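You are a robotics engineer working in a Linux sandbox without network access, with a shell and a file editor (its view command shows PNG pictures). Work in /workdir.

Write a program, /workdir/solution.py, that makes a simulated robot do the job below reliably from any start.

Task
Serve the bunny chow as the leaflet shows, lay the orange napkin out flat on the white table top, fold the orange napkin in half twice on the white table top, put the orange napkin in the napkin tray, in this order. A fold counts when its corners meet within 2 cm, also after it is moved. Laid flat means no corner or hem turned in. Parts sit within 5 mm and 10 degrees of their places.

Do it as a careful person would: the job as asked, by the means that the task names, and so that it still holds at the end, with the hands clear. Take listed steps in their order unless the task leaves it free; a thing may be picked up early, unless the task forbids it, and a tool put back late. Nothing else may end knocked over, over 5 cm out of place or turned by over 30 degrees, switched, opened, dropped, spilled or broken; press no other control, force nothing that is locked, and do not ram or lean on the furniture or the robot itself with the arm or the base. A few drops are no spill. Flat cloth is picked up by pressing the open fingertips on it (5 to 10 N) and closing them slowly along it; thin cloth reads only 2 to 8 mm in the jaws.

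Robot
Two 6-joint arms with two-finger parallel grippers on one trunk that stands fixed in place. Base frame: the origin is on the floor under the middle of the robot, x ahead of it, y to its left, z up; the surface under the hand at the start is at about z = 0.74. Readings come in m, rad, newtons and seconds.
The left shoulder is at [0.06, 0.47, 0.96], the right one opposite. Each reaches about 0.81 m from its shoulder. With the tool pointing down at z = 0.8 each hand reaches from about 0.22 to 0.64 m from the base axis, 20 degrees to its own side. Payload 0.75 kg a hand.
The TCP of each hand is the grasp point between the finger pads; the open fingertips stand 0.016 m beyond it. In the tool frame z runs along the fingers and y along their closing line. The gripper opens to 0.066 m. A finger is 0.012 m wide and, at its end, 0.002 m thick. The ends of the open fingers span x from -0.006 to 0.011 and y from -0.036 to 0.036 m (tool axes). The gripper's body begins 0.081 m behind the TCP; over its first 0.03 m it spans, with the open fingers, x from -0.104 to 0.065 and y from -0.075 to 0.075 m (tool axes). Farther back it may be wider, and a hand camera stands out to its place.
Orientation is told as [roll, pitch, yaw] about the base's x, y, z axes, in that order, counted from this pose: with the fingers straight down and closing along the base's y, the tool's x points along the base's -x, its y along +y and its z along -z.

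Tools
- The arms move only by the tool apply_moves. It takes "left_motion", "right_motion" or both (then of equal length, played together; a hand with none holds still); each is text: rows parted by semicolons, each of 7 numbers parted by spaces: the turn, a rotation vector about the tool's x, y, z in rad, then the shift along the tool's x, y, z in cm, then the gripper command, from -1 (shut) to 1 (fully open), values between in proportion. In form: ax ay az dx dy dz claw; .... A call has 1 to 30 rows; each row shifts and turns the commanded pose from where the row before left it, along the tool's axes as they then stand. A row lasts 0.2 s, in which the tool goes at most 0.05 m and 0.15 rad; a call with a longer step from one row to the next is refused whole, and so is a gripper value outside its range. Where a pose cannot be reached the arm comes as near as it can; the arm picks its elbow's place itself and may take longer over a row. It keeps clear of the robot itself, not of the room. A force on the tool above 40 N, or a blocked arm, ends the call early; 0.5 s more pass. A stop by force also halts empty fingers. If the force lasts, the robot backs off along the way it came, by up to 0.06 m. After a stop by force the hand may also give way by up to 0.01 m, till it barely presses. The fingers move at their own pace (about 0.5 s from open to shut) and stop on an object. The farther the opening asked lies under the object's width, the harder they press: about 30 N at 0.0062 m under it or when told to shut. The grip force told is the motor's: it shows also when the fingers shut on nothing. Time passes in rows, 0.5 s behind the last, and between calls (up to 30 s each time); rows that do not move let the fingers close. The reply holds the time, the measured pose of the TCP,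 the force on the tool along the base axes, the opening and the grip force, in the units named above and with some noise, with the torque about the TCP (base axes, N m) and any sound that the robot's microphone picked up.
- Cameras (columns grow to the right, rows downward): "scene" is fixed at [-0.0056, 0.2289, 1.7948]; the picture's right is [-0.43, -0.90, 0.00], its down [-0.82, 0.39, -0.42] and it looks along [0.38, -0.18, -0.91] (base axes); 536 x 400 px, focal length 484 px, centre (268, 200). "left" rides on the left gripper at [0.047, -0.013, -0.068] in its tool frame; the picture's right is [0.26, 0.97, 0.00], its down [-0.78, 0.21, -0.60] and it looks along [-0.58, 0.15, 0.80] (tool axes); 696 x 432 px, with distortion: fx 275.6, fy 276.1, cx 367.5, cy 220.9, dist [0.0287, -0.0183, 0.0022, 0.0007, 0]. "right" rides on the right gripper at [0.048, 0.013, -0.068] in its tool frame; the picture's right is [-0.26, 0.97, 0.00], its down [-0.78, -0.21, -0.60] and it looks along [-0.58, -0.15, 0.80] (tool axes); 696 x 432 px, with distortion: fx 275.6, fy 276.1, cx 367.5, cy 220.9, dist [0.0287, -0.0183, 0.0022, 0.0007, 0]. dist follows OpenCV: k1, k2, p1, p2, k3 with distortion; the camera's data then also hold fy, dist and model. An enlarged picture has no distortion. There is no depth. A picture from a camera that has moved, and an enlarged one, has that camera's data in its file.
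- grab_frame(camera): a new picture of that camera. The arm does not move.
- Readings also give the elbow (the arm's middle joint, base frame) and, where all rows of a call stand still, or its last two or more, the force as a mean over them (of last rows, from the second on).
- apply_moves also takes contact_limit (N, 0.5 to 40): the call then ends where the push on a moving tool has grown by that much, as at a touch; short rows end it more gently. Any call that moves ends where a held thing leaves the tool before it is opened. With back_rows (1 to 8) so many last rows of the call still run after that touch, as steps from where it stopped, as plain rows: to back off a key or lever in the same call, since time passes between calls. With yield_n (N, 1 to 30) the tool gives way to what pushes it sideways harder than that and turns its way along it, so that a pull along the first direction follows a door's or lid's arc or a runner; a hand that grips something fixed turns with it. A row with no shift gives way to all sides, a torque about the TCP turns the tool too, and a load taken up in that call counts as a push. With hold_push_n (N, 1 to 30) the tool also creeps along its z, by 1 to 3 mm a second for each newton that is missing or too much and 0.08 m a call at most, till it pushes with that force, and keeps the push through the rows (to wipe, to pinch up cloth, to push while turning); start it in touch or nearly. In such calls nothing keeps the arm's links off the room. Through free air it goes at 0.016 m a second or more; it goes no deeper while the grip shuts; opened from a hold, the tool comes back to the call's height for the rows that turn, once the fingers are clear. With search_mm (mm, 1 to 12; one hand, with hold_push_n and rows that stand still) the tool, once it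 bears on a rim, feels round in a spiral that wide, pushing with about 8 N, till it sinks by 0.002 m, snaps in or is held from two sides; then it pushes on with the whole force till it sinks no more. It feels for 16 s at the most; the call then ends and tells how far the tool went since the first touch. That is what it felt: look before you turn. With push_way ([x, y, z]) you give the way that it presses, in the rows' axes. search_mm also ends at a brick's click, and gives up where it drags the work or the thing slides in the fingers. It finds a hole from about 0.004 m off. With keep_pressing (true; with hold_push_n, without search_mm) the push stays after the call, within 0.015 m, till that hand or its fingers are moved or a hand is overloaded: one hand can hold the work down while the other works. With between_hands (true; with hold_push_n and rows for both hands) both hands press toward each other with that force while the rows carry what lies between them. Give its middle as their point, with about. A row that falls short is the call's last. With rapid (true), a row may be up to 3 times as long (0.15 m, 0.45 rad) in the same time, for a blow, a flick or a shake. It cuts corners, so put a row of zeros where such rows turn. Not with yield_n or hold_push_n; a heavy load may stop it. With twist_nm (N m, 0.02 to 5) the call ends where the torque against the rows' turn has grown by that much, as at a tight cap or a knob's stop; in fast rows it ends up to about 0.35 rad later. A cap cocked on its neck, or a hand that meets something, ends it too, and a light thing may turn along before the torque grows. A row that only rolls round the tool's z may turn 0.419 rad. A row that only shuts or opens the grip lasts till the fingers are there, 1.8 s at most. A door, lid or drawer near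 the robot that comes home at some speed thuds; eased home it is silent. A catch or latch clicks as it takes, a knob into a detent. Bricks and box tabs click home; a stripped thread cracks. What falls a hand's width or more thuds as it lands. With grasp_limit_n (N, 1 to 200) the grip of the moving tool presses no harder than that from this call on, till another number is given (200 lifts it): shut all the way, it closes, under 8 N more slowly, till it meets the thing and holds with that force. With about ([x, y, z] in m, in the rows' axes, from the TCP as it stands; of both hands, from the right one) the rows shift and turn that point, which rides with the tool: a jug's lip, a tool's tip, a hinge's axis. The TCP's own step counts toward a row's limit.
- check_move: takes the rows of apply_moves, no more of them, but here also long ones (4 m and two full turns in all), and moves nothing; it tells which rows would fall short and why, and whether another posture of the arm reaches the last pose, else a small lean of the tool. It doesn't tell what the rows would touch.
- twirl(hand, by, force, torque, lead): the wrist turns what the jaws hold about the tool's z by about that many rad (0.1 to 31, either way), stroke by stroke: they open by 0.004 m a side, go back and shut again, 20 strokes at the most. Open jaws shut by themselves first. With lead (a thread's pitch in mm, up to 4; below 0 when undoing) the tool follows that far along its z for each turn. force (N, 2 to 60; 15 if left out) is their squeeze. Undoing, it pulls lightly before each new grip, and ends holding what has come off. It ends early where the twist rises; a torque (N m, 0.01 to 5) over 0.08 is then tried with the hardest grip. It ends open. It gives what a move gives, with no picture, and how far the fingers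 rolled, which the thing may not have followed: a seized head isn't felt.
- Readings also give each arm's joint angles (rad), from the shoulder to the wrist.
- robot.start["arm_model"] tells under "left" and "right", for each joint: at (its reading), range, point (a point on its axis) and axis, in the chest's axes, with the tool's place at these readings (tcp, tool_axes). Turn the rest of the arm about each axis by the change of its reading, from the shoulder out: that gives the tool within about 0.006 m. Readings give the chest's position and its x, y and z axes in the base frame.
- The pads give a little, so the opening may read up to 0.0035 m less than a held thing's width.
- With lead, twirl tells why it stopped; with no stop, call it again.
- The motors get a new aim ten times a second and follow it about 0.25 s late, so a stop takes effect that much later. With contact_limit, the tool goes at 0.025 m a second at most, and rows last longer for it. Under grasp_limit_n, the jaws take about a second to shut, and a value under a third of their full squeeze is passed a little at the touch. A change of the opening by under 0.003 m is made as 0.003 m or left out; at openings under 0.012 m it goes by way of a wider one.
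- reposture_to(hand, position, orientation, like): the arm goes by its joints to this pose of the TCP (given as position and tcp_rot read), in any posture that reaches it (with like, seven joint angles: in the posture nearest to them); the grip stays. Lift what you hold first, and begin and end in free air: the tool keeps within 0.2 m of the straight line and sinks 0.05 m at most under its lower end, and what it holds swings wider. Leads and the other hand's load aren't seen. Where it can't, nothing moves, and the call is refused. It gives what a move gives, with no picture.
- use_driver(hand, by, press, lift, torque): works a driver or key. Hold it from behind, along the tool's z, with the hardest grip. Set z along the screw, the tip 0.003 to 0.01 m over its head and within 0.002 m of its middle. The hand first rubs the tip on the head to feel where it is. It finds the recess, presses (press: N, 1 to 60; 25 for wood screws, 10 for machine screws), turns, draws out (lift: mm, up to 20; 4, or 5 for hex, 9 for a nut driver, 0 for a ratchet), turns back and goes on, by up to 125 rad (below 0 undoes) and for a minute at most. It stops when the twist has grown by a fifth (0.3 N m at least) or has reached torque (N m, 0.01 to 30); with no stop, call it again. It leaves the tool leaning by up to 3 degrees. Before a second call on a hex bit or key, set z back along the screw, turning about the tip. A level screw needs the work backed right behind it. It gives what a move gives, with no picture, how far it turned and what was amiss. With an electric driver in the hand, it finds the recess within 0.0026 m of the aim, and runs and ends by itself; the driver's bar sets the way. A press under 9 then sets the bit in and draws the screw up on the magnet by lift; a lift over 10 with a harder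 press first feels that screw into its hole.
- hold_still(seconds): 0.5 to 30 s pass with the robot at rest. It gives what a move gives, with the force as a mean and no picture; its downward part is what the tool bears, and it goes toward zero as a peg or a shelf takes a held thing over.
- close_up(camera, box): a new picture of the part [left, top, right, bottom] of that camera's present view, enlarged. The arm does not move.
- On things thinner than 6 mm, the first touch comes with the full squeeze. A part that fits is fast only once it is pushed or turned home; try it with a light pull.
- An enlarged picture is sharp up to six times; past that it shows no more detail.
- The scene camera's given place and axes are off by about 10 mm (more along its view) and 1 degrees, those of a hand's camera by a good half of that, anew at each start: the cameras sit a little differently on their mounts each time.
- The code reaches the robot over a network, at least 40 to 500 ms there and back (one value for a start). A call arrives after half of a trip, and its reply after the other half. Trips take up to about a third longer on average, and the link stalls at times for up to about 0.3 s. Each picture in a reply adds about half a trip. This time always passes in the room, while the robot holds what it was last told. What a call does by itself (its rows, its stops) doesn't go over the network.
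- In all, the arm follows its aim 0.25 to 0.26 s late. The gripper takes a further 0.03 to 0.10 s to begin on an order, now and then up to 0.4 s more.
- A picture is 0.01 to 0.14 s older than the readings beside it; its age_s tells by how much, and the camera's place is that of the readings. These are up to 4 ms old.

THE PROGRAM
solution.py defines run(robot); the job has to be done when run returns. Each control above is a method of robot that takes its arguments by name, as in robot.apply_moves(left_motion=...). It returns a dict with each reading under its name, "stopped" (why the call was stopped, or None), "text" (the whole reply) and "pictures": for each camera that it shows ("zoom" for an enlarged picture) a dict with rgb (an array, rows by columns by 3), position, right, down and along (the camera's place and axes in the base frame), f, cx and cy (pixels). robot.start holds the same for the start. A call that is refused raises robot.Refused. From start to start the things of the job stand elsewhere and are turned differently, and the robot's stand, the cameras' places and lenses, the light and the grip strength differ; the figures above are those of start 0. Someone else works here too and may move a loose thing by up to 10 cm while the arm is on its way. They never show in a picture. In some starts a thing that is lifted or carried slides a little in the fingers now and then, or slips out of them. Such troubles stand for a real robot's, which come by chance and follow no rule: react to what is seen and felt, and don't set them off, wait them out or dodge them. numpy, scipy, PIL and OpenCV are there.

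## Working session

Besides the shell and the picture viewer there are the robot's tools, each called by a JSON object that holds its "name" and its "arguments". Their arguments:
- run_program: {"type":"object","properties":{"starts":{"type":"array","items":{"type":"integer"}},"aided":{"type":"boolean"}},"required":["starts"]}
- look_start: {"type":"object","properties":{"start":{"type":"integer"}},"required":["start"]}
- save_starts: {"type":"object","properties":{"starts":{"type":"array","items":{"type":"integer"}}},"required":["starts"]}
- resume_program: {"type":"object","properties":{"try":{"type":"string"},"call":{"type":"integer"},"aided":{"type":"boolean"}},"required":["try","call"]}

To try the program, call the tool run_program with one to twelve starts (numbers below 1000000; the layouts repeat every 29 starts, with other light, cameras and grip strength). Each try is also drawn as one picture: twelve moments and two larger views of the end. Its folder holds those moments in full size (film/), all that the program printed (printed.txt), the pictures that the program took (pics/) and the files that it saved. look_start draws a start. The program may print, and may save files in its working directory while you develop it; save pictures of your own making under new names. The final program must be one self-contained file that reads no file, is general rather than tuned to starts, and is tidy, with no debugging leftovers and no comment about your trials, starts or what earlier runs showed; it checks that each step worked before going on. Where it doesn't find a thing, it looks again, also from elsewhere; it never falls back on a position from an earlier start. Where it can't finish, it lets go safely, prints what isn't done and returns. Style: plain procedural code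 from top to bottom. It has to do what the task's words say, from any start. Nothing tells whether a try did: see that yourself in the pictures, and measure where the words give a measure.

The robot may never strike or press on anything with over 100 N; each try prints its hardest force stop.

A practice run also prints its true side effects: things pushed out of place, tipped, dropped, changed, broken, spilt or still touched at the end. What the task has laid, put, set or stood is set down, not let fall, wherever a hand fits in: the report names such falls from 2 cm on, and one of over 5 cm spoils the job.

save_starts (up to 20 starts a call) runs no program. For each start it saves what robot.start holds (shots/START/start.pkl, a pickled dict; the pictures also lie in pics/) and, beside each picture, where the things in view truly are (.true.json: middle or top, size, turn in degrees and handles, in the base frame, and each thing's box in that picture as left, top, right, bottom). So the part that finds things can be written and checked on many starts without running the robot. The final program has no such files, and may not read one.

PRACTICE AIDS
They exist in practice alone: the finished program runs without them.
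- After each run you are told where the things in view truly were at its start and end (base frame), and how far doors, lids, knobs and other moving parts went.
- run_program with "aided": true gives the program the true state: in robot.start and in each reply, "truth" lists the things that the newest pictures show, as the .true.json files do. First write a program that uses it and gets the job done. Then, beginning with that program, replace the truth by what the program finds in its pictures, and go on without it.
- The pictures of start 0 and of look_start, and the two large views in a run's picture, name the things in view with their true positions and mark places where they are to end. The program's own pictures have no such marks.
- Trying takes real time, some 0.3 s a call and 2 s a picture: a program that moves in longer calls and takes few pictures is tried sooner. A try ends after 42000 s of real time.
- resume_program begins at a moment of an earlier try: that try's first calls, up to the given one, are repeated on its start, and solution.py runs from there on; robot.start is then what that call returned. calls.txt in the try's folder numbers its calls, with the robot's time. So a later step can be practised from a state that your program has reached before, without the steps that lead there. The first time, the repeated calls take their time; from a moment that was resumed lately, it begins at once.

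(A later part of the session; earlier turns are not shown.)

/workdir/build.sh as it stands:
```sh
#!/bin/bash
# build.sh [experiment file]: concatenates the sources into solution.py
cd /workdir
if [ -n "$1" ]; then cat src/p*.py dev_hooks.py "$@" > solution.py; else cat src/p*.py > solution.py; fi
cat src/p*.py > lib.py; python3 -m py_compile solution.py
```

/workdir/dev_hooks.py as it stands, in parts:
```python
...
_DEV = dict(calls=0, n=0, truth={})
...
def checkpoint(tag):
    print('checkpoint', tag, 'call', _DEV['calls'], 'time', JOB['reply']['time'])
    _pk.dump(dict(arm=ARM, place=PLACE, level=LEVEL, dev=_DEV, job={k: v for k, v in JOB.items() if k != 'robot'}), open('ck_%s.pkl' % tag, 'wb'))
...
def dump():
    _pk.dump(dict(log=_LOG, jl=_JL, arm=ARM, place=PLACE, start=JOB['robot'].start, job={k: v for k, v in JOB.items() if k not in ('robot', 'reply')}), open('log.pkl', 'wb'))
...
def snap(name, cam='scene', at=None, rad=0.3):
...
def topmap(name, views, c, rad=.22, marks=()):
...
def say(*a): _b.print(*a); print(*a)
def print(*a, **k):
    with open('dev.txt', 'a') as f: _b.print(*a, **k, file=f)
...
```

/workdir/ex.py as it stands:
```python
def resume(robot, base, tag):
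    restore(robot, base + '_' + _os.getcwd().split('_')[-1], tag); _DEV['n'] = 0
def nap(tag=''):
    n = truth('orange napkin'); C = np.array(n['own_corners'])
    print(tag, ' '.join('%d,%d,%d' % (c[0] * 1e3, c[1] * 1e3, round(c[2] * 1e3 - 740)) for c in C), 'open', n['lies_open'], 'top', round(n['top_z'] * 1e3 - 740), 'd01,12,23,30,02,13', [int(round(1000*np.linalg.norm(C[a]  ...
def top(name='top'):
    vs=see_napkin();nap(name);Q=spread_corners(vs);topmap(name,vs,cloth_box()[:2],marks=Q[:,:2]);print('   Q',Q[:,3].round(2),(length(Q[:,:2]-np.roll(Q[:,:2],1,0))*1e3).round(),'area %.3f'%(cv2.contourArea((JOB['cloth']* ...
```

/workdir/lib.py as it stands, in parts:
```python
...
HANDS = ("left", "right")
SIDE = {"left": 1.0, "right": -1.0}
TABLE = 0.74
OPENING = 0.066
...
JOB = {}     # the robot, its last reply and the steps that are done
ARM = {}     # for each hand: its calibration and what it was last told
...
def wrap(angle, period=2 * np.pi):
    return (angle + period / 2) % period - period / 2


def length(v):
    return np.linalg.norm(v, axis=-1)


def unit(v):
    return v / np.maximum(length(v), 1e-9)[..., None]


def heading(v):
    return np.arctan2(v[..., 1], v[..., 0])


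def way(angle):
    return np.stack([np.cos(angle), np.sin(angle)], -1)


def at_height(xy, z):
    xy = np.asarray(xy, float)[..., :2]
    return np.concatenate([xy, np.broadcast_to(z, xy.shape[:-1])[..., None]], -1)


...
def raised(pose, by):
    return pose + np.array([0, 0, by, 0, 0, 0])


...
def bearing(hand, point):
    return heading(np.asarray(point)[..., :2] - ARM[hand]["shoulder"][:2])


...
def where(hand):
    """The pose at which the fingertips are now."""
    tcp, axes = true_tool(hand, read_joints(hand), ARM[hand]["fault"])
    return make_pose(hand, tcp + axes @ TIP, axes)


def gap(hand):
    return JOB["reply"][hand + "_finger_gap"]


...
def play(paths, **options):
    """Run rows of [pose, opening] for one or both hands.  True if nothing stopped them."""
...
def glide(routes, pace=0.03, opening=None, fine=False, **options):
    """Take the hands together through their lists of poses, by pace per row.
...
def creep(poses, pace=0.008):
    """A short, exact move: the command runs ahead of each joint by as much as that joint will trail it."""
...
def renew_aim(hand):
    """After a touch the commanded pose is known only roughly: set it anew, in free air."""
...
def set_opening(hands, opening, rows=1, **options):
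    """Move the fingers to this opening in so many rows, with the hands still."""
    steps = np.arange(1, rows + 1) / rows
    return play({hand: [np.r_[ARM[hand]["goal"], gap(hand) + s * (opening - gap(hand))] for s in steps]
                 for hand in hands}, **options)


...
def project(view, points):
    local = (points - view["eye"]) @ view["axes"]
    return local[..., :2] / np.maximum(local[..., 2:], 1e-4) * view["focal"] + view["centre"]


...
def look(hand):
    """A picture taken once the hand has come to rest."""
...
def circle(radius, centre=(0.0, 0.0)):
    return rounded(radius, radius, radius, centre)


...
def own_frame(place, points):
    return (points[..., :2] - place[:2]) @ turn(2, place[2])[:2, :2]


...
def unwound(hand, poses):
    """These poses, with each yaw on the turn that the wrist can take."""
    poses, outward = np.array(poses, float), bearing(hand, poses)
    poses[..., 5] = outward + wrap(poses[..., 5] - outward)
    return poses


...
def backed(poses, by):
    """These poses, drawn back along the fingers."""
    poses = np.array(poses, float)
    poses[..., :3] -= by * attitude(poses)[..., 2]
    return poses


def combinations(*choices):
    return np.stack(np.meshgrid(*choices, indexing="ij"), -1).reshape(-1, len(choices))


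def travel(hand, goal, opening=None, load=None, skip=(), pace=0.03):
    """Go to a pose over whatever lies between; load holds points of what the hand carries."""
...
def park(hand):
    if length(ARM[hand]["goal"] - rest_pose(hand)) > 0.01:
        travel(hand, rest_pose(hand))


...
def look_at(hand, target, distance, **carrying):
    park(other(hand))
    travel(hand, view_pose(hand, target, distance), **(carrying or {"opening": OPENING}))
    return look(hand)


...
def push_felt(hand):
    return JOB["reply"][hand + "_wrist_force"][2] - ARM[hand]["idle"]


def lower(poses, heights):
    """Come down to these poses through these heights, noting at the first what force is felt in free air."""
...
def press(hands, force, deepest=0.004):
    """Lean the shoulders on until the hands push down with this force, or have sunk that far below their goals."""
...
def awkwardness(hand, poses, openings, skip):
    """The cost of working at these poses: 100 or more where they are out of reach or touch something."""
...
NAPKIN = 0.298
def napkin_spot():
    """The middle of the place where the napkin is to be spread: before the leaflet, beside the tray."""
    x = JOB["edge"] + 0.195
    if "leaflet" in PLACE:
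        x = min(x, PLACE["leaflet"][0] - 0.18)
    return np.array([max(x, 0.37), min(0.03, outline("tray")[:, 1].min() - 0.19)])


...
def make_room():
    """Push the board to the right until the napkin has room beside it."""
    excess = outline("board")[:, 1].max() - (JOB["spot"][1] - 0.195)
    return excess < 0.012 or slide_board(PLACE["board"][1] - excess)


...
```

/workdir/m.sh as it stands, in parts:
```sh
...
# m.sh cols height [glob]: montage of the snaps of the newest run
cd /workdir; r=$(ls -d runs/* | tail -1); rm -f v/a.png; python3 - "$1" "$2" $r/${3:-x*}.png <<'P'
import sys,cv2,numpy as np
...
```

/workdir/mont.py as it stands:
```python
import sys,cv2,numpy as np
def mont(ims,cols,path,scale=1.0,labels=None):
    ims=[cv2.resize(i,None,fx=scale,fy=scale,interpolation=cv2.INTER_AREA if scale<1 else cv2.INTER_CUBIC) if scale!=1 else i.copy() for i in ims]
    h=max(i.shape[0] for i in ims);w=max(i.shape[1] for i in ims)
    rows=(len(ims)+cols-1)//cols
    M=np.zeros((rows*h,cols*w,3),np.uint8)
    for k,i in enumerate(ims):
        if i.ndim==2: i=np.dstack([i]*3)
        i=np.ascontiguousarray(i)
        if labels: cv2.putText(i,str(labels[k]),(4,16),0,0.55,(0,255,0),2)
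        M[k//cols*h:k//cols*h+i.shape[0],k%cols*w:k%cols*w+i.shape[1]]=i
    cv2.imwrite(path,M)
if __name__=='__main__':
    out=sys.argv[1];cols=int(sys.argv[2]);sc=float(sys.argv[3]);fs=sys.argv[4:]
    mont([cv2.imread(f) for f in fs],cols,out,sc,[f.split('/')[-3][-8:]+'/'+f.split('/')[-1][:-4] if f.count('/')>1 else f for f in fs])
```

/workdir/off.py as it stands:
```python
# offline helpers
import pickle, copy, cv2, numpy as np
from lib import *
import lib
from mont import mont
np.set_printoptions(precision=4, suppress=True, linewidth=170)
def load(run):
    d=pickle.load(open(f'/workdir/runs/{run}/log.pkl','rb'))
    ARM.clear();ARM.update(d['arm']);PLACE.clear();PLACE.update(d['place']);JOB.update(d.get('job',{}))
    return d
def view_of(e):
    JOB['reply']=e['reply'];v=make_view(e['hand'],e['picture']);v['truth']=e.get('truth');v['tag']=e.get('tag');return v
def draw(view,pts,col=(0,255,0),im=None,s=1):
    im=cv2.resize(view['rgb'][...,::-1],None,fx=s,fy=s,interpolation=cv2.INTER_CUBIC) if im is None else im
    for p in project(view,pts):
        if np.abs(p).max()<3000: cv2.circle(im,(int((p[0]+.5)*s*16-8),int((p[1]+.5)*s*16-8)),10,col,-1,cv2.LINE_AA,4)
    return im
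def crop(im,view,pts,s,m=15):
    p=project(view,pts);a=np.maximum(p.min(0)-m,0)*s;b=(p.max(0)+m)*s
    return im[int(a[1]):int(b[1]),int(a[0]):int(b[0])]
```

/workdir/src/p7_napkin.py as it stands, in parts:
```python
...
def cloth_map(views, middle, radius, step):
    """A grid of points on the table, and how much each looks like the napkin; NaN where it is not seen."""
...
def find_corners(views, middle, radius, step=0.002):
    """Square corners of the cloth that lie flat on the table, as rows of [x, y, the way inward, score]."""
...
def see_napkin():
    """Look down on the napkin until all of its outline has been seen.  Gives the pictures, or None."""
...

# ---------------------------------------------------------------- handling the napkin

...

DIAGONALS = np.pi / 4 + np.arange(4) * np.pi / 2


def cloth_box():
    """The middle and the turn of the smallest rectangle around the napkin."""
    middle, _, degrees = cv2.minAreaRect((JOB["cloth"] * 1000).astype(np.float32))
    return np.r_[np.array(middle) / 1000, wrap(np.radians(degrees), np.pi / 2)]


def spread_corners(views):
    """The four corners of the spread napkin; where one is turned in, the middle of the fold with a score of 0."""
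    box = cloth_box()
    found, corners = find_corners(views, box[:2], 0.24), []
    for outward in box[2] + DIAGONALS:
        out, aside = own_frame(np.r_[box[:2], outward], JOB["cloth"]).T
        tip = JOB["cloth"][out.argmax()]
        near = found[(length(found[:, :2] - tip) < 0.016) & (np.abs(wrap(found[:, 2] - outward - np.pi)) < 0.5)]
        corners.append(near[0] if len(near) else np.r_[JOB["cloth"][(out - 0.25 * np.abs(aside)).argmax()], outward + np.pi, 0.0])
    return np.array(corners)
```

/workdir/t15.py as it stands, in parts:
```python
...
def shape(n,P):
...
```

View /workdir/v/a.png

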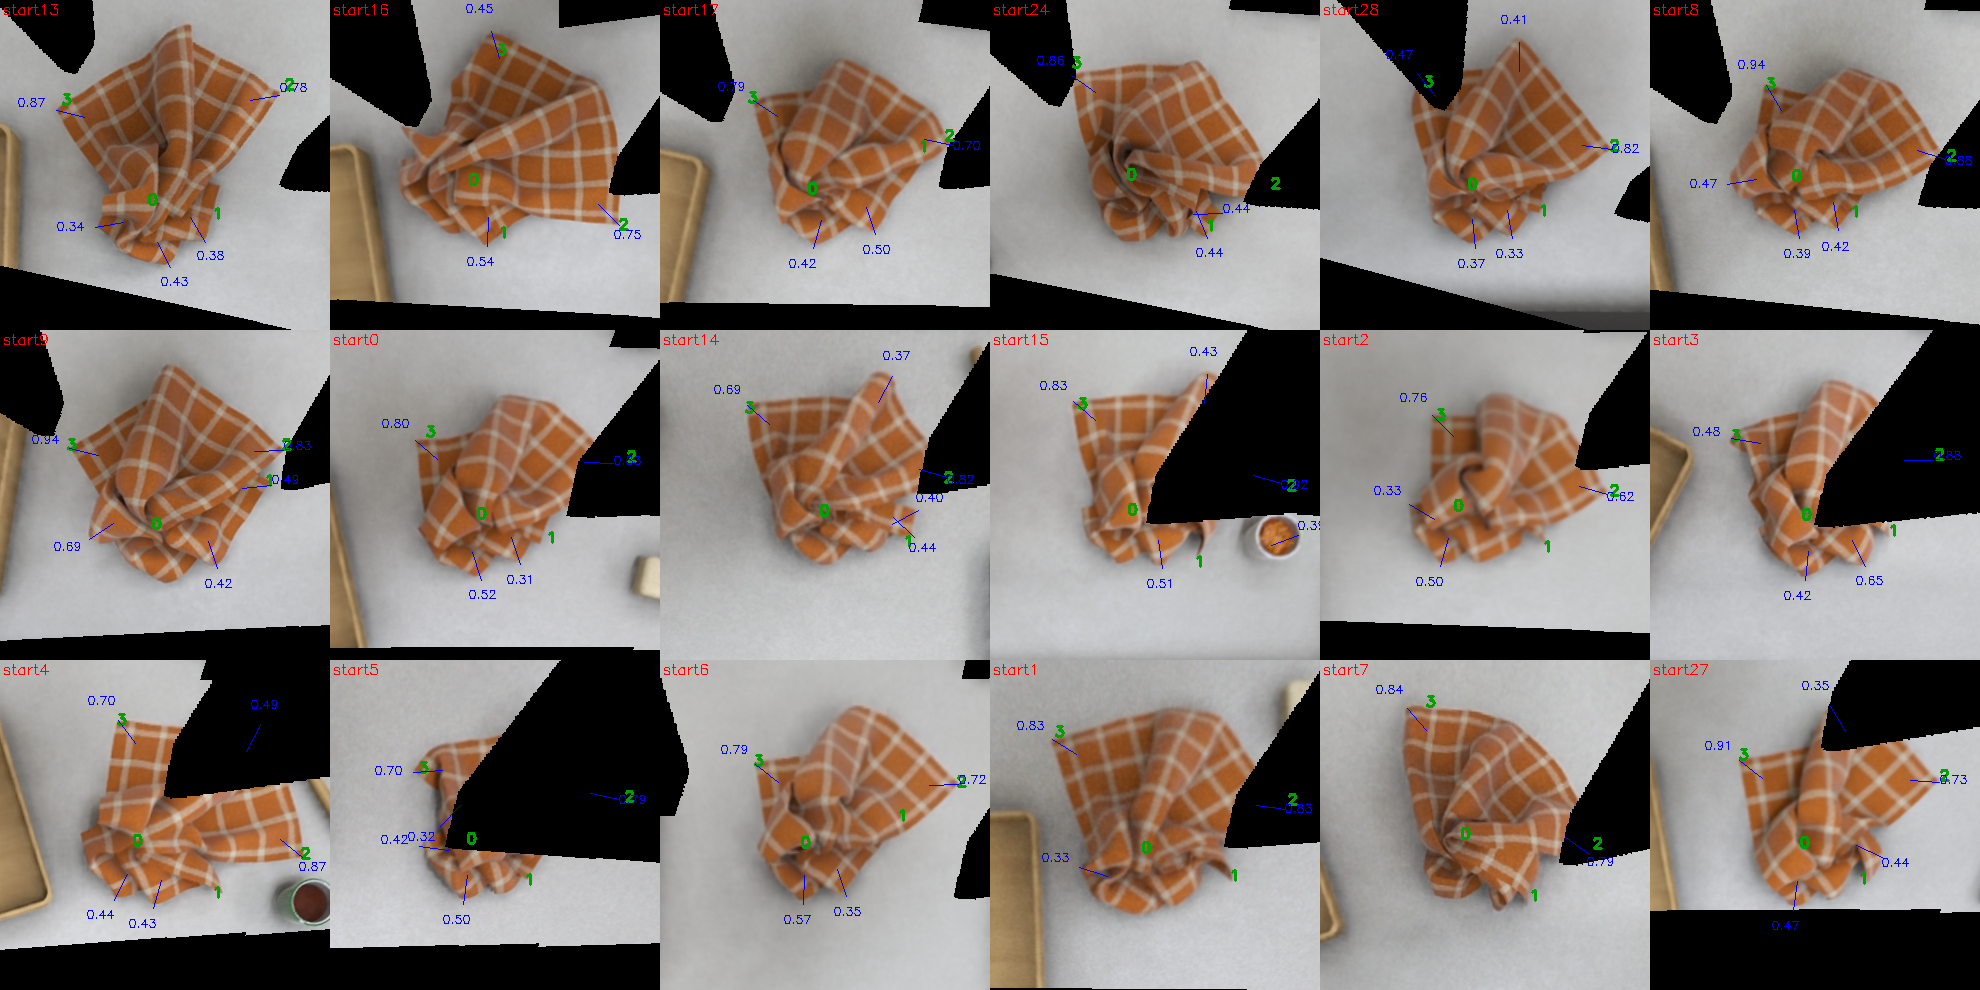

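```bash
cd /workdir && python3 - <<'P'
s=open('src/p7_napkin.py').read()
head=s[:s.index('# ---------------------------------------------------------------- handling the napkin')]
head+='''DIAGONALS = np.pi / 4 + np.arange(4) * np.pi / 2


def cloth_box():
    """The middle and the turn of the smallest rectangle around the napkin."""
    middle, _, degrees = cv2.minAreaRect((JOB["cloth"] * 1000).astype(np.float32))
    return np.r_[np.array(middle) / 1000, wrap(np.radians(degrees), np.pi / 2)]


def cloth_share():
    """The share of its full area that the napkin covers."""
    return cv2.contourArea((JOB["cloth"] * 1000).astype(np.float32)) / (1000 * NAPKIN) ** 2


def spread_corners(views):
    """The corners of the spread napkin: far left, near left, near right, far right.
    For one that is turned in, the middle of the fold stands in with a score of 0."""
    box = cloth_box()
    found, corners = find_corners(views, box[:2], 0.24), []
    for outward in box[2] + DIAGONALS:
        out, aside = own_frame(np.r_[box[:2], outward], JOB["cloth"]).T
        tip = JOB["cloth"][out.argmax()]
        near = found[(length(found[:, :2] - tip) < 0.016) & (np.abs(wrap(found[:, 2] - outward - np.pi)) < 0.5)]
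        corners.append(near[0] if len(near) else np.r_[JOB["cloth"][(out - 0.25 * np.abs(aside)).argmax()], outward + np.pi, 0.0])
    return np.array(corners)


def corner_pair(views):
    """Two corners that seem to be the ends of the far hem, by hand, or None."""
    if cloth_share() > 0.6:
        return dict(zip(HANDS, spread_corners(views)[[0, 3]]))
    found = find_corners(views, JOB["cloth"].mean(0), 0.24)[:8]
    pairs = [(a[3] + b[3] + 6 * min(length(a[:2] - b[:2]), 0.24) + a[1] - b[1] + a[0] + b[0], i, j)
             for i, a in enumerate(found) for j, b in enumerate(found) if a[1] > b[1] and 0.13 < length(a[:2] - b[:2]) < NAPKIN + 0.02]
    return dict(zip(HANDS, found[list(max(pairs)[1:])])) if pairs else None


# ---------------------------------------------------------------- handling the napkin

PINCH = 0.036
LEAN = -0.45


def cloth_pose(hand, point, height, yaw, opening=0.0, lean=0.0):
    """The pose nearest to this lean that reaches this point with this yaw, and its cost.  Open fingertips are kept level."""
    angles = combinations(np.arange(-0.75, 0.76, 0.075), np.arange(-0.9, 0.91, 0.075), [yaw])
    poses = unwound(hand, np.c_[np.tile(at_height(point, TABLE + height), (len(angles), 1)), angles])
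    cost = awkwardness(hand, poses, np.full(len(poses), opening), ["heap"]) + (angles[:, :2] - [0, lean]) ** 2 @ [2 + 800 * opening, 4]
    return poses[cost.argmin()], cost.min()


def holds(hands):
    return all(gap(hand) > 0.001 for hand in hands)


def pinch(poses, opening=PINCH, force=7.0):
    """Press the open fingertips on the cloth and close them slowly along it.  True if all hands hold it."""
    glide({hand: raised(pose, 0.04) for hand, pose in poses.items()}, pace=0.015, opening=opening, grasp_limit_n=200)
    lower(poses, [0.022, 0.01, 0.003])
    press(poses, force, 0.012)
    print('   touch', [(((where(h) - poses[h]) * 1e3).round(1)[:3], round(push_felt(h), 1)) for h in poses], end='')
    set_opening(poses, 0.013, int(opening / 0.008) + 1)
    for _ in range(4):
        set_opening(poses, 0.0)
        if all(JOB["reply"][hand + "_grasp_force"] > 15 for hand in poses):
            break
    print(' gap', [gap(h) for h in poses])
    return holds(poses)


def lift_off(hands, height=0.07):
    glide({hand: raised(where(hand), height) for hand in hands}, pace=0.015)
    for hand in hands:
        renew_aim(hand)


def smooth_down(poses, shift=(0.0, 0.0)):
    """Set the pinched cloth down, and stroke the pinch flat with the fingers, which open as the hands go on by this shift."""
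    lower(poses, [0.014, 0.003])
    press(poses, 4.0, 0.012)
    steps = np.linspace(0.3, 1, 7)[:, None]
    play({hand: np.r_[ARM[hand]["goal"], 0.0] + steps * np.r_[shift, 0, 0, 0, 0, PINCH + 0.008] for hand in poses})
    lift_off(poses)


def hover(poses):
    """Bring the open hands over these poses; a hand that has none goes out of the way."""
    for hand in HANDS:
        if hand not in poses:
            park(hand)
    for hand in sorted(poses, reverse=True):
        travel(hand, raised(backed(poses[hand], 0.06), 0.02), OPENING, skip=["heap"])


def closer_corner(hand, corner):
    """A corner as this hand's own camera shows it; the corner as given if only cloth is seen there, else None."""
    view = look(hand)
    found = find_corners([view], corner[:2], 0.02)
    if len(found) and found[0, 3] > 0.45 and abs(wrap(found[0, 2] - corner[2])) < 0.5:
        print('   corner', hand, (found[0] - corner).round(3))
        return found[0]
    like = np.nan_to_num(cloth_map([view], corner[:2] + 0.03 * way(corner[2]), 0.01, 0.002)[1], nan=1.0).mean()
    print('   no corner', hand, like, found[:1])
    return corner if like > 0.5 else None


def corner_pose(hand, corner):
    """The pose and cost of a pinch at this corner whose ridge runs along the hem to the other hand."""
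    hem, side = corner[2] + SIDE[hand] * np.pi / 4, corner[2] - SIDE[hand] * np.pi / 4
    return cloth_pose(hand, corner[:2] + 0.013 * way(hem) + 0.023 * way(side), 0.0, hem, PINCH, LEAN)


def stroke(start, shift, hands=HANDS):
    """Press the shut fingertips on the cloth and slide it along the table."""
    plans = []
    for hand in hands:
        yaw = bearing(hand, start + shift / 2)
        (first, first_cost), (last, last_cost) = (cloth_pose(hand, point, 0.0, yaw) for point in (start, start + shift))
        plans.append((first_cost + last_cost, hand, first, last))
    cost, hand, first, last = min(plans, key=lambda plan: plan[0])
    print('   stroke', hand, cost, first, last)
    if cost < 100:
        hover({hand: first})
        glide({hand: raised(first, 0.04)}, pace=0.015, opening=0.0)
        lower({hand: first}, [0.022, 0.01, 0.003])
        press([hand], 4.0, 0.012)
        glide({hand: raised(last, 0.003)}, pace=0.008, fine=True)
        print('   stroked', (where(hand) - last).round(4), push_felt(hand))
        lift_off([hand])


def hem_poses(x, height, span, opening=0.0):
    """Both hands at the ends of a hem that runs across the napkin's place."""
    return {hand: cloth_pose(hand, [x, JOB["spot"][1] + SIDE[hand] * span / 2], height, -SIDE[hand] * np.pi / 2, opening, LEAN)[0]
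            for hand in HANDS}


def stretch(x, height, span):
    """Part the hands until the hem between them holds them back.  Gives the span at which it is just taut."""
    for span in np.arange(span + 0.01, 0.33, 0.01):
        creep(hem_poses(x, height, span))
        reached = where("left")[1] - where("right")[1]
        if span - reached > 0.004 or not holds(HANDS):
            break
    return reached - 0.004


def hang_and_lay():
    """Lift the napkin by the two corners in hand, let it hang free and draw it down onto its place."""
    end = JOB["spot"][0] + 0.122
    start, span = end - 0.285, min(0.22, length(where("left")[:2] - where("right")[:2]))
    high = hem_poses(start + 0.05, 0.31, span)
    glide({hand: [raised(where(hand), 0.04), high[hand]] for hand in HANDS}, pace=0.02)
    span = stretch(start + 0.05, 0.31, span)
    print('   span', span, [gap(h) for h in HANDS]); nap()
    route = [hem_poses(start, 0.29, span)] + [hem_poses(start + s * (end - start), 0.26 - 0.24 * s, span) for s in (0.3, 0.65, 1.0)]
    glide({hand: [poses[hand] for poses in route] for hand in HANDS}, pace=0.02); nap(); snap('lay', at=[*JOB['spot'], .8], rad=.25)
    smooth_down(hem_poses(end, 0.0, span, PINCH / 3), (0.022, 0.0))
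    JOB["cloth"] = JOB["spot"] + circle(0.1)


def take_corners(corners):
    """Pinch these corners, each with its hand.  True if both are held."""
    hover({hand: corner_pose(hand, corners[hand])[0] for hand in HANDS})
    seen = {hand: closer_corner(hand, corners[hand]) for hand in HANDS}
    if any(corner is None for corner in seen.values()):
        return False
    poses = {hand: corner_pose(hand, seen[hand])[0] for hand in HANDS}
    print('   take', poses)
    if pinch(poses):
        return True
    smooth_down(poses)
    return False
'''
open('src/p7_napkin.py','w').write(head)
P
cat > e13.py <<'E'
def run(robot):
    resume(robot,'052','room')
    try:
        JOB['tag']='heap';JOB['spot']=spot=napkin_spot();make_room();print('spot',spot)
        for _ in range(3):
            vs=see_napkin();C=corner_pair(vs);nap();topmap('heap',vs,JOB['cloth'].mean(0),marks=[c[:2] for c in C.values()])
            cost={h:corner_pose(h,C[h])[1] for h in HANDS};print(C,cost,len(vs))
            if max(cost.values())<3: break
            c=C['right'];stroke(c[:2]+.02*way(c[2]),.1*unit(ARM['right']['shoulder'][:2]+[.15,0]-c[:2]))
        checkpoint('heap')
        if take_corners(C):
            checkpoint('held');hang_and_lay()
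        top();checkpoint('laid');say(_DEV['calls'])
    finally: dump()
E
./build.sh ex.py e13.py; cat > show.sh <<'E'
#!/bin/bash
# show.sh N: dev.txt of the newest N runs, and a montage with one row for each
cd /workdir; R=$(ls -d runs/* | tail -$1); for r in $R; do echo "== $r"; cat $r/dev.txt | cut -c1-${4:-230}; done
python3 - "${2:-330}" "${3:-x*}" $R <<'P'
import sys,cv2,numpy as np,glob
H=int(sys.argv[1]);rows=[]
for r in sys.argv[3:]:
    ims=[]
    for f in sorted(glob.glob(r+'/'+sys.argv[2]+'.png')):
        i=cv2.imread(f);i=cv2.resize(i,(int(H*i.shape[1]/i.shape[0]),H),interpolation=cv2.INTER_AREA);cv2.putText(i,r.split('start')[1]+':'+f.split('/')[-1][1:-4],(2,14),0,.5,(0,120,0),2);ims.append(i)
    rows+=ims
L=[[]]
for i in rows:
    if sum(k.shape[1] for k in L[-1])+i.shape[1]>2000: L.append([])
    L[-1].append(i)
L=[np.hstack(l) for l in L];W=max(r.shape[1] for r in L)
cv2.imwrite('v/a.png',np.vstack([np.pad(r,((0,0),(0,W-r.shape[1]),(0,0))) for r in L]))
P
E
chmod +x show.sh
```

```text
(no output)
```

{"name": "resume_program", "arguments": {"try": "052_start17", "call": 383, "aided": true}}

```text
start 17: the program ran to its end; ended at 749 s after 58 calls; force stops 0; side effects: none; picture: runs/057_start17/film.png
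truly, at the start (base frame, m): serving board middle [0.361, -0.017, 0.748], turned 90.0 degrees; curry-filled loaf middle [0.445, -0.208, 0.77], turned 52.0 degrees; bread plug middle [0.318, -0.29, 0.752], turned -1.0 degrees; sambal spoon middle [0.532, -0.007, 0.746], turned 149.0 degrees; carrot sambal dish middle [0.295, -0.205, 0.756], turned 80.0 degrees; chutney dish middle [0.512, -0.327, 0.756], turned -153.0 degrees; raita dish middle [0.363, -0.391, 0.756], turned -60.0 degrees; orange napkin middle [0.511, 0.235, 0.759], its own corners [[0.482, 0.253, 0.741], [0.525, 0.139, 0.752], [0.536, 0.112, 0.741], [0.575, 0.315, 0.741]], 28% lying open; white table top top [0.556, 0.09, 0.74], turned -90.0 degrees; tray top [0.432, 0.474, 0.745], turned -102.0 degrees; napkin tray middle [0.432, 0.474, 0.754], turned -102.0 degrees; leaflet middle [0.734, -0.087, 0.873], turned -95.0 degrees
truly, at the end (base frame, m): serving board middle [0.362, -0.273, 0.748], turned 91.0 degrees; curry-filled loaf middle [0.361, -0.337, 0.779], turned 91.0 degrees; bread plug middle [0.359, -0.338, 0.812], turned -89.0 degrees; sambal spoon middle [0.416, -0.23, 0.755], turned 93.0 degrees; carrot sambal dish middle [0.311, -0.261, 0.765], turned -164.0 degrees; chutney dish middle [0.312, -0.198, 0.765], turned -12.0 degrees; raita dish middle [0.365, -0.229, 0.765], turned 0.0 degrees; orange napkin middle [0.511, 0.19, 0.752], its own corners [[0.483, 0.252, 0.741], [0.477, 0.108, 0.742], [0.484, 0.034, 0.741], [0.627, 0.266, 0.741]], 40% lying open; white table top top [0.556, 0.09, 0.74], turned -90.0 degrees; leaflet middle [0.734, -0.087, 0.873], turned -95.0 degrees; napkin tray middle [0.432, 0.474, 0.754], turned -102.0 degrees
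441
```

{"name": "resume_program", "arguments": {"try": "052_start13", "call": 250, "aided": true}}

```text
start 13: the program ran to its end; ended at 440 s after 53 calls; force stops 0; side effects: none; picture: runs/058_start13/film.png
truly, at the start (base frame, m): serving board middle [0.319, -0.219, 0.748], turned -88.0 degrees; curry-filled loaf middle [0.512, -0.316, 0.77], turned -111.0 degrees; bread plug middle [0.318, -0.527, 0.752], turned -5.0 degrees; sambal spoon middle [0.523, -0.102, 0.746], turned -70.0 degrees; carrot sambal dish middle [0.562, -0.445, 0.756], turned 80.0 degrees; chutney dish middle [0.366, -0.397, 0.756], turned -163.0 degrees; raita dish middle [0.291, -0.387, 0.756], turned 123.0 degrees; orange napkin middle [0.392, 0.056, 0.756], its own corners [[0.351, 0.074, 0.74], [0.337, 0.007, 0.755], [0.47, -0.067, 0.741], [0.454, 0.163, 0.743]], 35% lying open; white table top top [0.506, -0.01, 0.74], turned -90.0 degrees; tray top [0.331, 0.303, 0.745], turned -92.0 degrees; napkin tray middle [0.331, 0.303, 0.754], turned -92.0 degrees; leaflet middle [0.692, -0.094, 0.873], turned -95.0 degrees
truly, at the end (base frame, m): serving board middle [0.314, -0.307, 0.748], turned -86.0 degrees; curry-filled loaf middle [0.31, -0.245, 0.779], turned 94.0 degrees; bread plug middle [0.312, -0.246, 0.812], turned 94.0 degrees; sambal spoon middle [0.262, -0.349, 0.755], turned -86.0 degrees; carrot sambal dish middle [0.365, -0.315, 0.765], turned -6.0 degrees; chutney dish middle [0.369, -0.379, 0.765], turned 113.0 degrees; raita dish middle [0.313, -0.352, 0.765], turned 39.0 degrees; orange napkin middle [0.401, 0.002, 0.741], its own corners [[0.259, 0.147, 0.741], [0.259, -0.142, 0.741], [0.542, -0.143, 0.744], [0.54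, 0.142, 0.741]], 95% lying open; white table top top [0.506, -0.01, 0.74], turned -90.0 degrees; tray top [0.331, 0.303, 0.745], turned -92.0 degrees; napkin tray middle [0.331, 0.303, 0.754], turned -92.0 degrees
303
```

```bash
cd /workdir && ./show.sh 2
```

```text
== runs/057_start17
   slide [ 0.354  -0.2401  1.5554] -0.27813333697538933
   push right [ 0.3557 -0.1281  0.747   0.      0.4     1.5554] 0.4210729220317541
   slide [ 0.3538 -0.2796  1.568 ] -0.27813333697538933
spot [0.418 0.03 ]
 482,253,1 525,139,12 536,112,1 575,315,1 open 0.28 top 64 d01,12,23,30,02,13 [122, 31, 207, 112, 151, 183]
{'left': array([0.5761, 0.3085, 4.16  , 0.859 ]), 'right': array([0.5321, 0.1025, 1.36  , 0.7744])} {'left': np.float64(6.382377761303748e-30), 'right': np.float64(200.0)} 2
   stroke left 0.7199156665815897 [ 0.5363  0.1221  0.74    0.075  -0.225  -0.7141] [ 0.4872  0.0349  0.74   -0.075  -0.3    -0.7141]
   stroked [ 0.0076  0.0044  0.0057  0.0041 -0.0083  0.0082] 5.1
 483,252,1 479,108,2 484,34,1 622,267,1 open 0.39 top 49 d01,12,23,30,02,13 [144, 74, 271, 140, 218, 214]
{'left': array([0.6237, 0.2593, 3.84  , 0.8245]), 'right': array([0.4797, 0.0273, 1.2   , 0.8664])} {'left': np.float64(0.3825706506997832), 'right': np.float64(0.8368564893495897)} 2
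checkpoint heap call 415 time 702.8
   corner left [ 0.    -0.002  0.     0.049]
   corner right [-0.002  0.     0.    -0.125]
   take {'left': array([ 0.5997,  0.2463,  0.74  ,  0.075 , -0.45  , -1.6578]), 'right': array([ 0.4804,  0.0536,  0.74  , -0.    , -0.675 ,  0.4146])}
   touch [(array([ 3. , -1.4,  8.3]), 7.8), (array([1.7, 3.9, 4.7]), 6.6)] gap [0.0, 0.0018]
top 483,252,1 477,108,2 484,34,1 627,266,1 open 0.4 top 44 d01,12,23,30,02,13 [144, 74, 273, 145, 218, 218]
   Q [0.7  0.   0.79 0.  ] [186. 194. 230. 107.] area 0.388
checkpoint laid call 441 time 748.7
441
== runs/058_start13
spot [0.379  0.0109]
 351,74,0 337,7,15 470,-67,1 454,163,3 open 0.35 top 60 d01,12,23,30,02,13 [70, 153, 231, 136, 185, 195]
{'left': array([0.4499, 0.169 , 4.4   , 0.8213]), 'right': array([ 0.4639, -0.063 ,  1.68  ,  0.7798])} {'left': np.float64(0.08999999999999957), 'right': np.float64(6.382377761303748e-30)} 2
checkpoint heap call 256 time 362.0
   corner left [-0.002  0.     0.    -0.008]
   corner right [0.    0.    0.08  0.152]
   take {'left': array([ 0.4334,  0.147 ,  0.74  , -0.    , -0.3   , -1.0978]), 'right': array([ 0.4522, -0.0393,  0.74  , -0.    , -0.45  ,  0.9746])}
   touch [(array([0.4, 0.1, 1.7]), 8.7), (array([1. , 2. , 5.2]), 6.6)] gap [0.0022, 0.0019]
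checkpoint held call 273 time 395.9
   span 0.26270459311155675 [0.0021, 0.0019]
 282,132,50 229,-119,67 282,-135,301 283,136,300 open 0.12 top 321 d01,12,23,30,02,13 [257, 240, 271, 250, 366, 350]
 250,145,1 251,-143,1 513,-135,2 513,124,6 open 0.9 top 31 d01,12,23,30,02,13 [288, 262, 259, 264, 384, 374]
top 259,147,1 259,-142,1 542,-143,4 540,142,1 open 0.95 top 11 d01,12,23,30,02,13 [289, 283, 285, 281, 405, 400]
   Q [0.31 0.86 0.97 0.8 ] [286. 284. 288. 286.] area 0.921
checkpoint laid call 303 time 439.6
303
```

View /workdir/v/a.png

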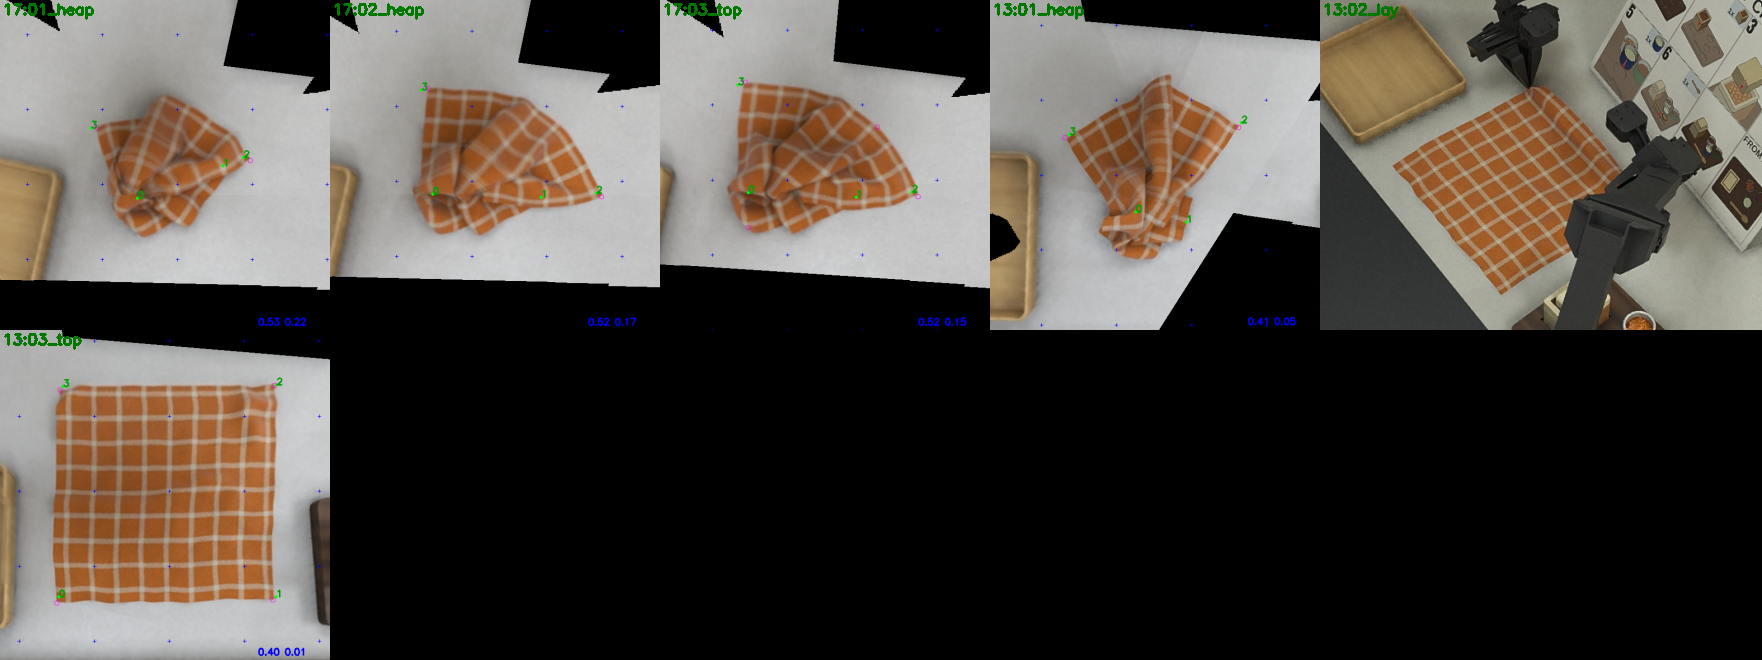

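```bash
cd /workdir && python3 - <<'P'
from off import *
ims=[]
for run in ('058_start13','056_start8'):
    d=load(run);L=d['log'][-2:]
    for e in L:
        v=view_of(e);C=np.array(e['truth']['orange napkin']['own_corners'])
        for k in (3,2):
            p=project(v,C[k]).astype(int)
            im=np.pad(v['rgb'][...,::-1],((60,60),(60,60),(0,0)))[max(p[1],0)+15:p[1]+115,max(p[0],0)+10:p[0]+110]
            if im.size: ims.append(cv2.resize(im,(400,400),interpolation=cv2.INTER_CUBIC))
while len(ims)%4: ims.append(ims[0]*0)
cv2.imwrite('v/a.png',np.vstack([np.hstack(ims[i:i+4]) for i in range(0,len(ims),4)]))
print(d['log'][-1]['truth']['orange napkin'])
P
```

```text
{'name': 'orange napkin', 'centre': [0.385, 0.032, 0.742], 'corners': [[0.535, -0.106, 0.741], [0.508, 0.181, 0.743], [0.233, 0.167, 0.741], [0.254, -0.12, 0.741]], 'top_z': 0.753, 'own_corners': [[0.233, 0.167, 0.741], [0.254, -0.12, 0.741], [0.535, -0.106, 0.741], [0.508, 0.181, 0.743]], 'lies_open': 0.94}
```

View /workdir/v/a.png

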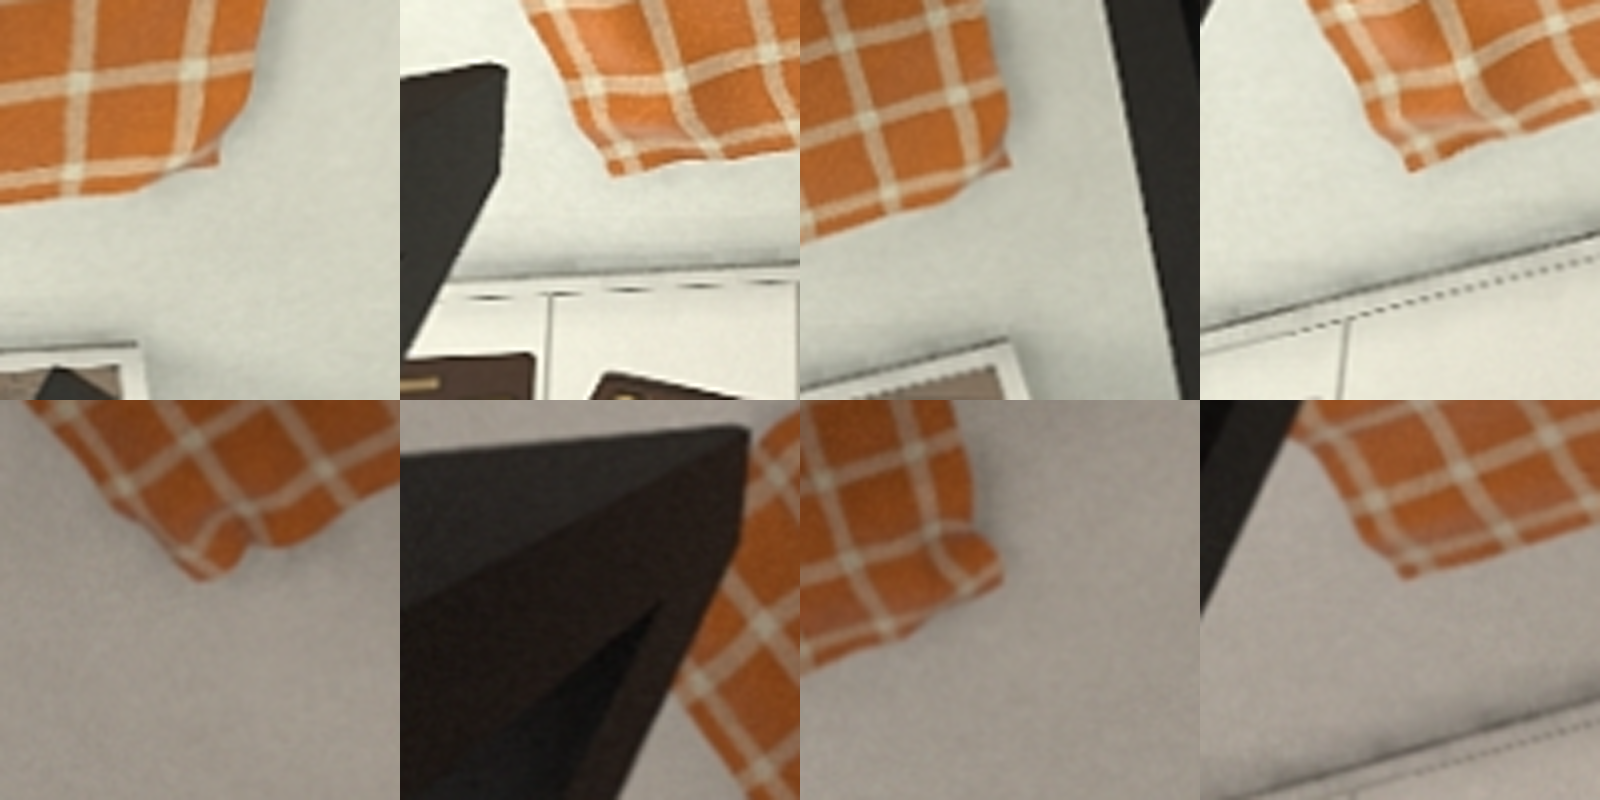

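```bash
cd /workdir && python3 - <<'P'
s=open('src/p7_napkin.py').read()
a=s.index('def cloth_pose');b=s.index('def holds')
s=s[:a]+'''def cloth_pose(hand, point, height, yaw, opening=0.0, lean=0.0):
    """The pose nearest to this lean that reaches this point with this yaw, and its cost.  For a pinch, the fingertips are level."""
    angles = combinations(np.arange(-0.75, 0.76, 0.075) if opening < PINCH / 2 else [0.0], np.arange(-0.9, 0.91, 0.075), [yaw])
    poses = unwound(hand, np.c_[np.tile(at_height(point, TABLE + height), (len(angles), 1)), angles])
    cost = awkwardness(hand, poses, np.full(len(poses), opening), ["heap"]) + (angles[:, :2] - [0, lean]) ** 2 @ [4 + 800 * opening, 4]
    return poses[cost.argmin()], cost.min()


'''+s[b:]
a=s.index('def corner_pose');b=s.index('def stroke')
s=s[:a]+'''def corner_pose(hand, corner):
    """The pose and cost of a pinch at this corner whose ridge runs about along the hem to the other hand."""
    hem, side = corner[2] + SIDE[hand] * np.pi / 4, corner[2] - SIDE[hand] * np.pi / 4
    plans = []
    for twist in np.arange(-0.6, 0.61, 0.15):
        inset = np.array([0.013, 0.005]) + PINCH / 2 * np.abs([np.sin(twist), np.cos(twist)])
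        pose, cost = cloth_pose(hand, corner[:2] + inset @ way(np.array([hem, side])), 0.0, hem + twist, PINCH, LEAN)
        plans.append((pose, cost + 4 * abs(twist)))
    return min(plans, key=lambda plan: plan[1])


'''+s[b:]
open('src/p7_napkin.py','w').write(s)
P
cat > src/p8_fold.py <<'E'


# ---------------------------------------------------------------- folding

def own_corners(hand, corners):
    """These corners, measured anew with the camera of the hand that is to work by them."""
    view = look_at(hand, corners[:, :2].mean(0), 0.33)
    found = [find_corners([view], corner[:2], 0.012, 0.001) for corner in corners]
    print('   own', hand, [(f[0] - c).round(3) if len(f) else None for f, c in zip(found, corners)])
    return np.array([seen[0] if len(seen) else corner for seen, corner in zip(found, corners)])


def first_fold(corners):
    """Pinch both ends of the middle line, lift until the halves hang side by side, and lay them down together."""
    ends = {hand: own_corners(hand, side)[:, :2].mean(0) for hand, side in zip(HANDS, (corners[:2], corners[2:]))}
    across = ends["left"] - ends["right"]
    poses = {hand: cloth_pose(hand, ends[hand] - SIDE[hand] * 0.022 * unit(across), 0.0, heading(-SIDE[hand] * across), PINCH, LEAN)[0] for hand in HANDS}
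    hover(poses)
    if not pinch(poses):
        smooth_down(poses)
        return False
    nap('pinched')
    span, start = length(across) - 0.044, max(JOB["edge"] + 0.03, 0.25)
    high = hem_poses(start, 0.175, span)
    glide({hand: [raised(poses[hand], 0.16), high[hand]] for hand in HANDS}, pace=0.015); nap('hang'); snap('hang', at=[start, JOB['spot'][1], .8], rad=.22)
    route = [hem_poses(start + 0.16 * np.sin(f), 0.012 + 0.125 * np.cos(f), span) for f in np.linspace(0, np.pi / 2, 5)]
    glide({hand: [poses[hand] for poses in route] for hand in HANDS}, pace=0.015); nap('down')
    set_opening(HANDS, 0.02, 2); nap('open')
    route = hem_poses(start + 0.175, 0.012, span)
    glide(route, pace=0.012)
    lift_off(HANDS)
    return True
E
cat > e14.py <<'E'
def run(robot):
    resume(robot,'058','laid')
    try:
        vs,Q=top()
        for k in (0,3):
            c=Q[k];stroke(c[:2]+.012*way(c[2]),-.02*way(c[2]));nap()
        vs,Q=top();checkpoint('flat')
        first_fold(Q);nap();JOB['cloth']=JOB['cloth']-[.05,0];top();checkpoint('f1')
    finally: dump()
E
./build.sh ex.py e14.py
```

```text
(no output)
```

{"name": "resume_program", "arguments": {"try": "058_start13", "call": 303, "aided": true}}

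```text
start 13: the program ran to its end; ended at 578 s after 70 calls; force stops 0; side effects: none; picture: runs/059_start13/film.png
truly, at the start (base frame, m): serving board middle [0.319, -0.219, 0.748], turned -88.0 degrees; curry-filled loaf middle [0.512, -0.316, 0.77], turned -111.0 degrees; bread plug middle [0.318, -0.527, 0.752], turned -5.0 degrees; sambal spoon middle [0.523, -0.102, 0.746], turned -70.0 degrees; carrot sambal dish middle [0.562, -0.445, 0.756], turned 80.0 degrees; chutney dish middle [0.366, -0.397, 0.756], turned -163.0 degrees; raita dish middle [0.291, -0.387, 0.756], turned 123.0 degrees; orange napkin middle [0.392, 0.056, 0.756], its own corners [[0.351, 0.074, 0.74], [0.337, 0.007, 0.755], [0.47, -0.067, 0.741], [0.454, 0.163, 0.743]], 35% lying open; white table top top [0.506, -0.01, 0.74], turned -90.0 degrees; tray top [0.331, 0.303, 0.745], turned -92.0 degrees; napkin tray middle [0.331, 0.303, 0.754], turned -92.0 degrees; leaflet middle [0.692, -0.094, 0.873], turned -95.0 degrees
truly, at the end (base frame, m): serving board middle [0.314, -0.307, 0.748], turned -86.0 degrees; curry-filled loaf middle [0.31, -0.245, 0.779], turned 94.0 degrees; bread plug middle [0.312, -0.246, 0.812], turned 94.0 degrees; sambal spoon middle [0.262, -0.349, 0.755], turned -86.0 degrees; carrot sambal dish middle [0.365, -0.315, 0.765], turned -6.0 degrees; chutney dish middle [0.369, -0.379, 0.765], turned 113.0 degrees; raita dish middle [0.313, -0.352, 0.765], turned 39.0 degrees; orange napkin middle [0.37, 0.006, 0.743], its own corners [[0.301, 0.152, 0.742], [0.297, -0.138, 0.741], [0.309, -0.144, 0.741], [0.308, 0.153, 0.741]], 48% lying open; white table top top [0.506, -0.01, 0.74], turned -90.0 degrees; tray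 top [0.331, 0.303, 0.745], turned -92.0 degrees; leaflet middle [0.692, -0.094, 0.873], turned -95.0 degrees; napkin tray middle [0.331, 0.303, 0.754], turned -92.0 degrees
```

```bash
cd /workdir && ./show.sh 1 450
```

```text
== runs/059_start13
top 259,147,1 259,-142,1 542,-143,4 540,142,1 open 0.95 top 11 d01,12,23,30,02,13 [289, 283, 285, 281, 405, 400]
   Q [0.32 0.87 0.97 0.78] [286. 284. 286. 284.] area 0.920
   stroke left 0.19881675083751477 [ 0.5252  0.1389  0.74   -0.     -0.15   -0.6022] [ 0.5415  0.1505  0.74   -0.     -0.15   -0.6022]
   stroked [-0.0041 -0.0085  0.0005 -0.0034 -0.0026 -0.0109] 3.8999999999999995
 258,148,1 260,-140,1 548,-141,2 550,150,1 open 0.97 top 10 d01,12,23,30,02,13 [288, 288, 291, 292, 409, 410]
   stroke right 0.4600615227448812 [ 0.5302 -0.132   0.74   -0.075  -0.15    0.6061] [ 0.5449 -0.1455  0.74   -0.15   -0.225   0.6061]
   stroked [-0.0022  0.0096  0.0044  0.0089 -0.0066  0.0146] 1.1999999999999997
 262,140,1 268,-146,1 558,-148,6 555,144,1 open 0.97 top 6 d01,12,23,30,02,13 [286, 290, 292, 293, 413, 408]
top 262,140,1 268,-146,1 558,-148,6 555,144,1 open 0.97 top 6 d01,12,23,30,02,13 [286, 290, 292, 293, 413, 408]
   Q [0.64 0.79 0.98 0.78] [296. 294. 286. 292.] area 0.943
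checkpoint flat call 340 time 503.3
   own left [array([ 0.   , -0.001,  0.   ,  0.19 ]), None]
   own right [None, array([0.   , 0.002, 0.08 , 0.158])]
   touch [(array([ 2.9, -3.6,  2.9]), 8.8), (array([1.1, 2.6, 5.3]), 6.1)] gap [0.0016, 0.0016]
pinched 287,146,1 289,-146,1 547,-152,3 544,143,1 open 0.89 top 20 d01,12,23,30,02,13 [292, 258, 295, 257, 395, 385]
hang 254,156,32 231,-131,28 251,-138,26 254,154,31 open 0.08 top 178 d01,12,23,30,02,13 [288, 21, 292, 2, 294, 286]
down 298,156,1 289,-133,1 300,-140,1 306,157,1 open 0.44 top 27 d01,12,23,30,02,13 [289, 13, 297, 8, 296, 290]
open 298,156,1 284,-131,1 295,-138,1 306,157,1 open 0.46 top 29 d01,12,23,30,02,13 [287, 13, 295, 8, 294, 289]
 301,152,2 297,-138,1 309,-144,1 308,153,1 open 0.48 top 28 d01,12,23,30,02,13 [290, 13, 297, 7, 296, 291]
top 301,152,2 297,-138,1 309,-144,1 308,153,1 open 0.48 top 28 d01,12,23,30,02,13 [290, 13, 297, 7, 296, 291]
   Q [0.65 0.75 0.53 0.45] [307. 152. 292. 134.] area 0.490
checkpoint f1 call 373 time 578.0
```

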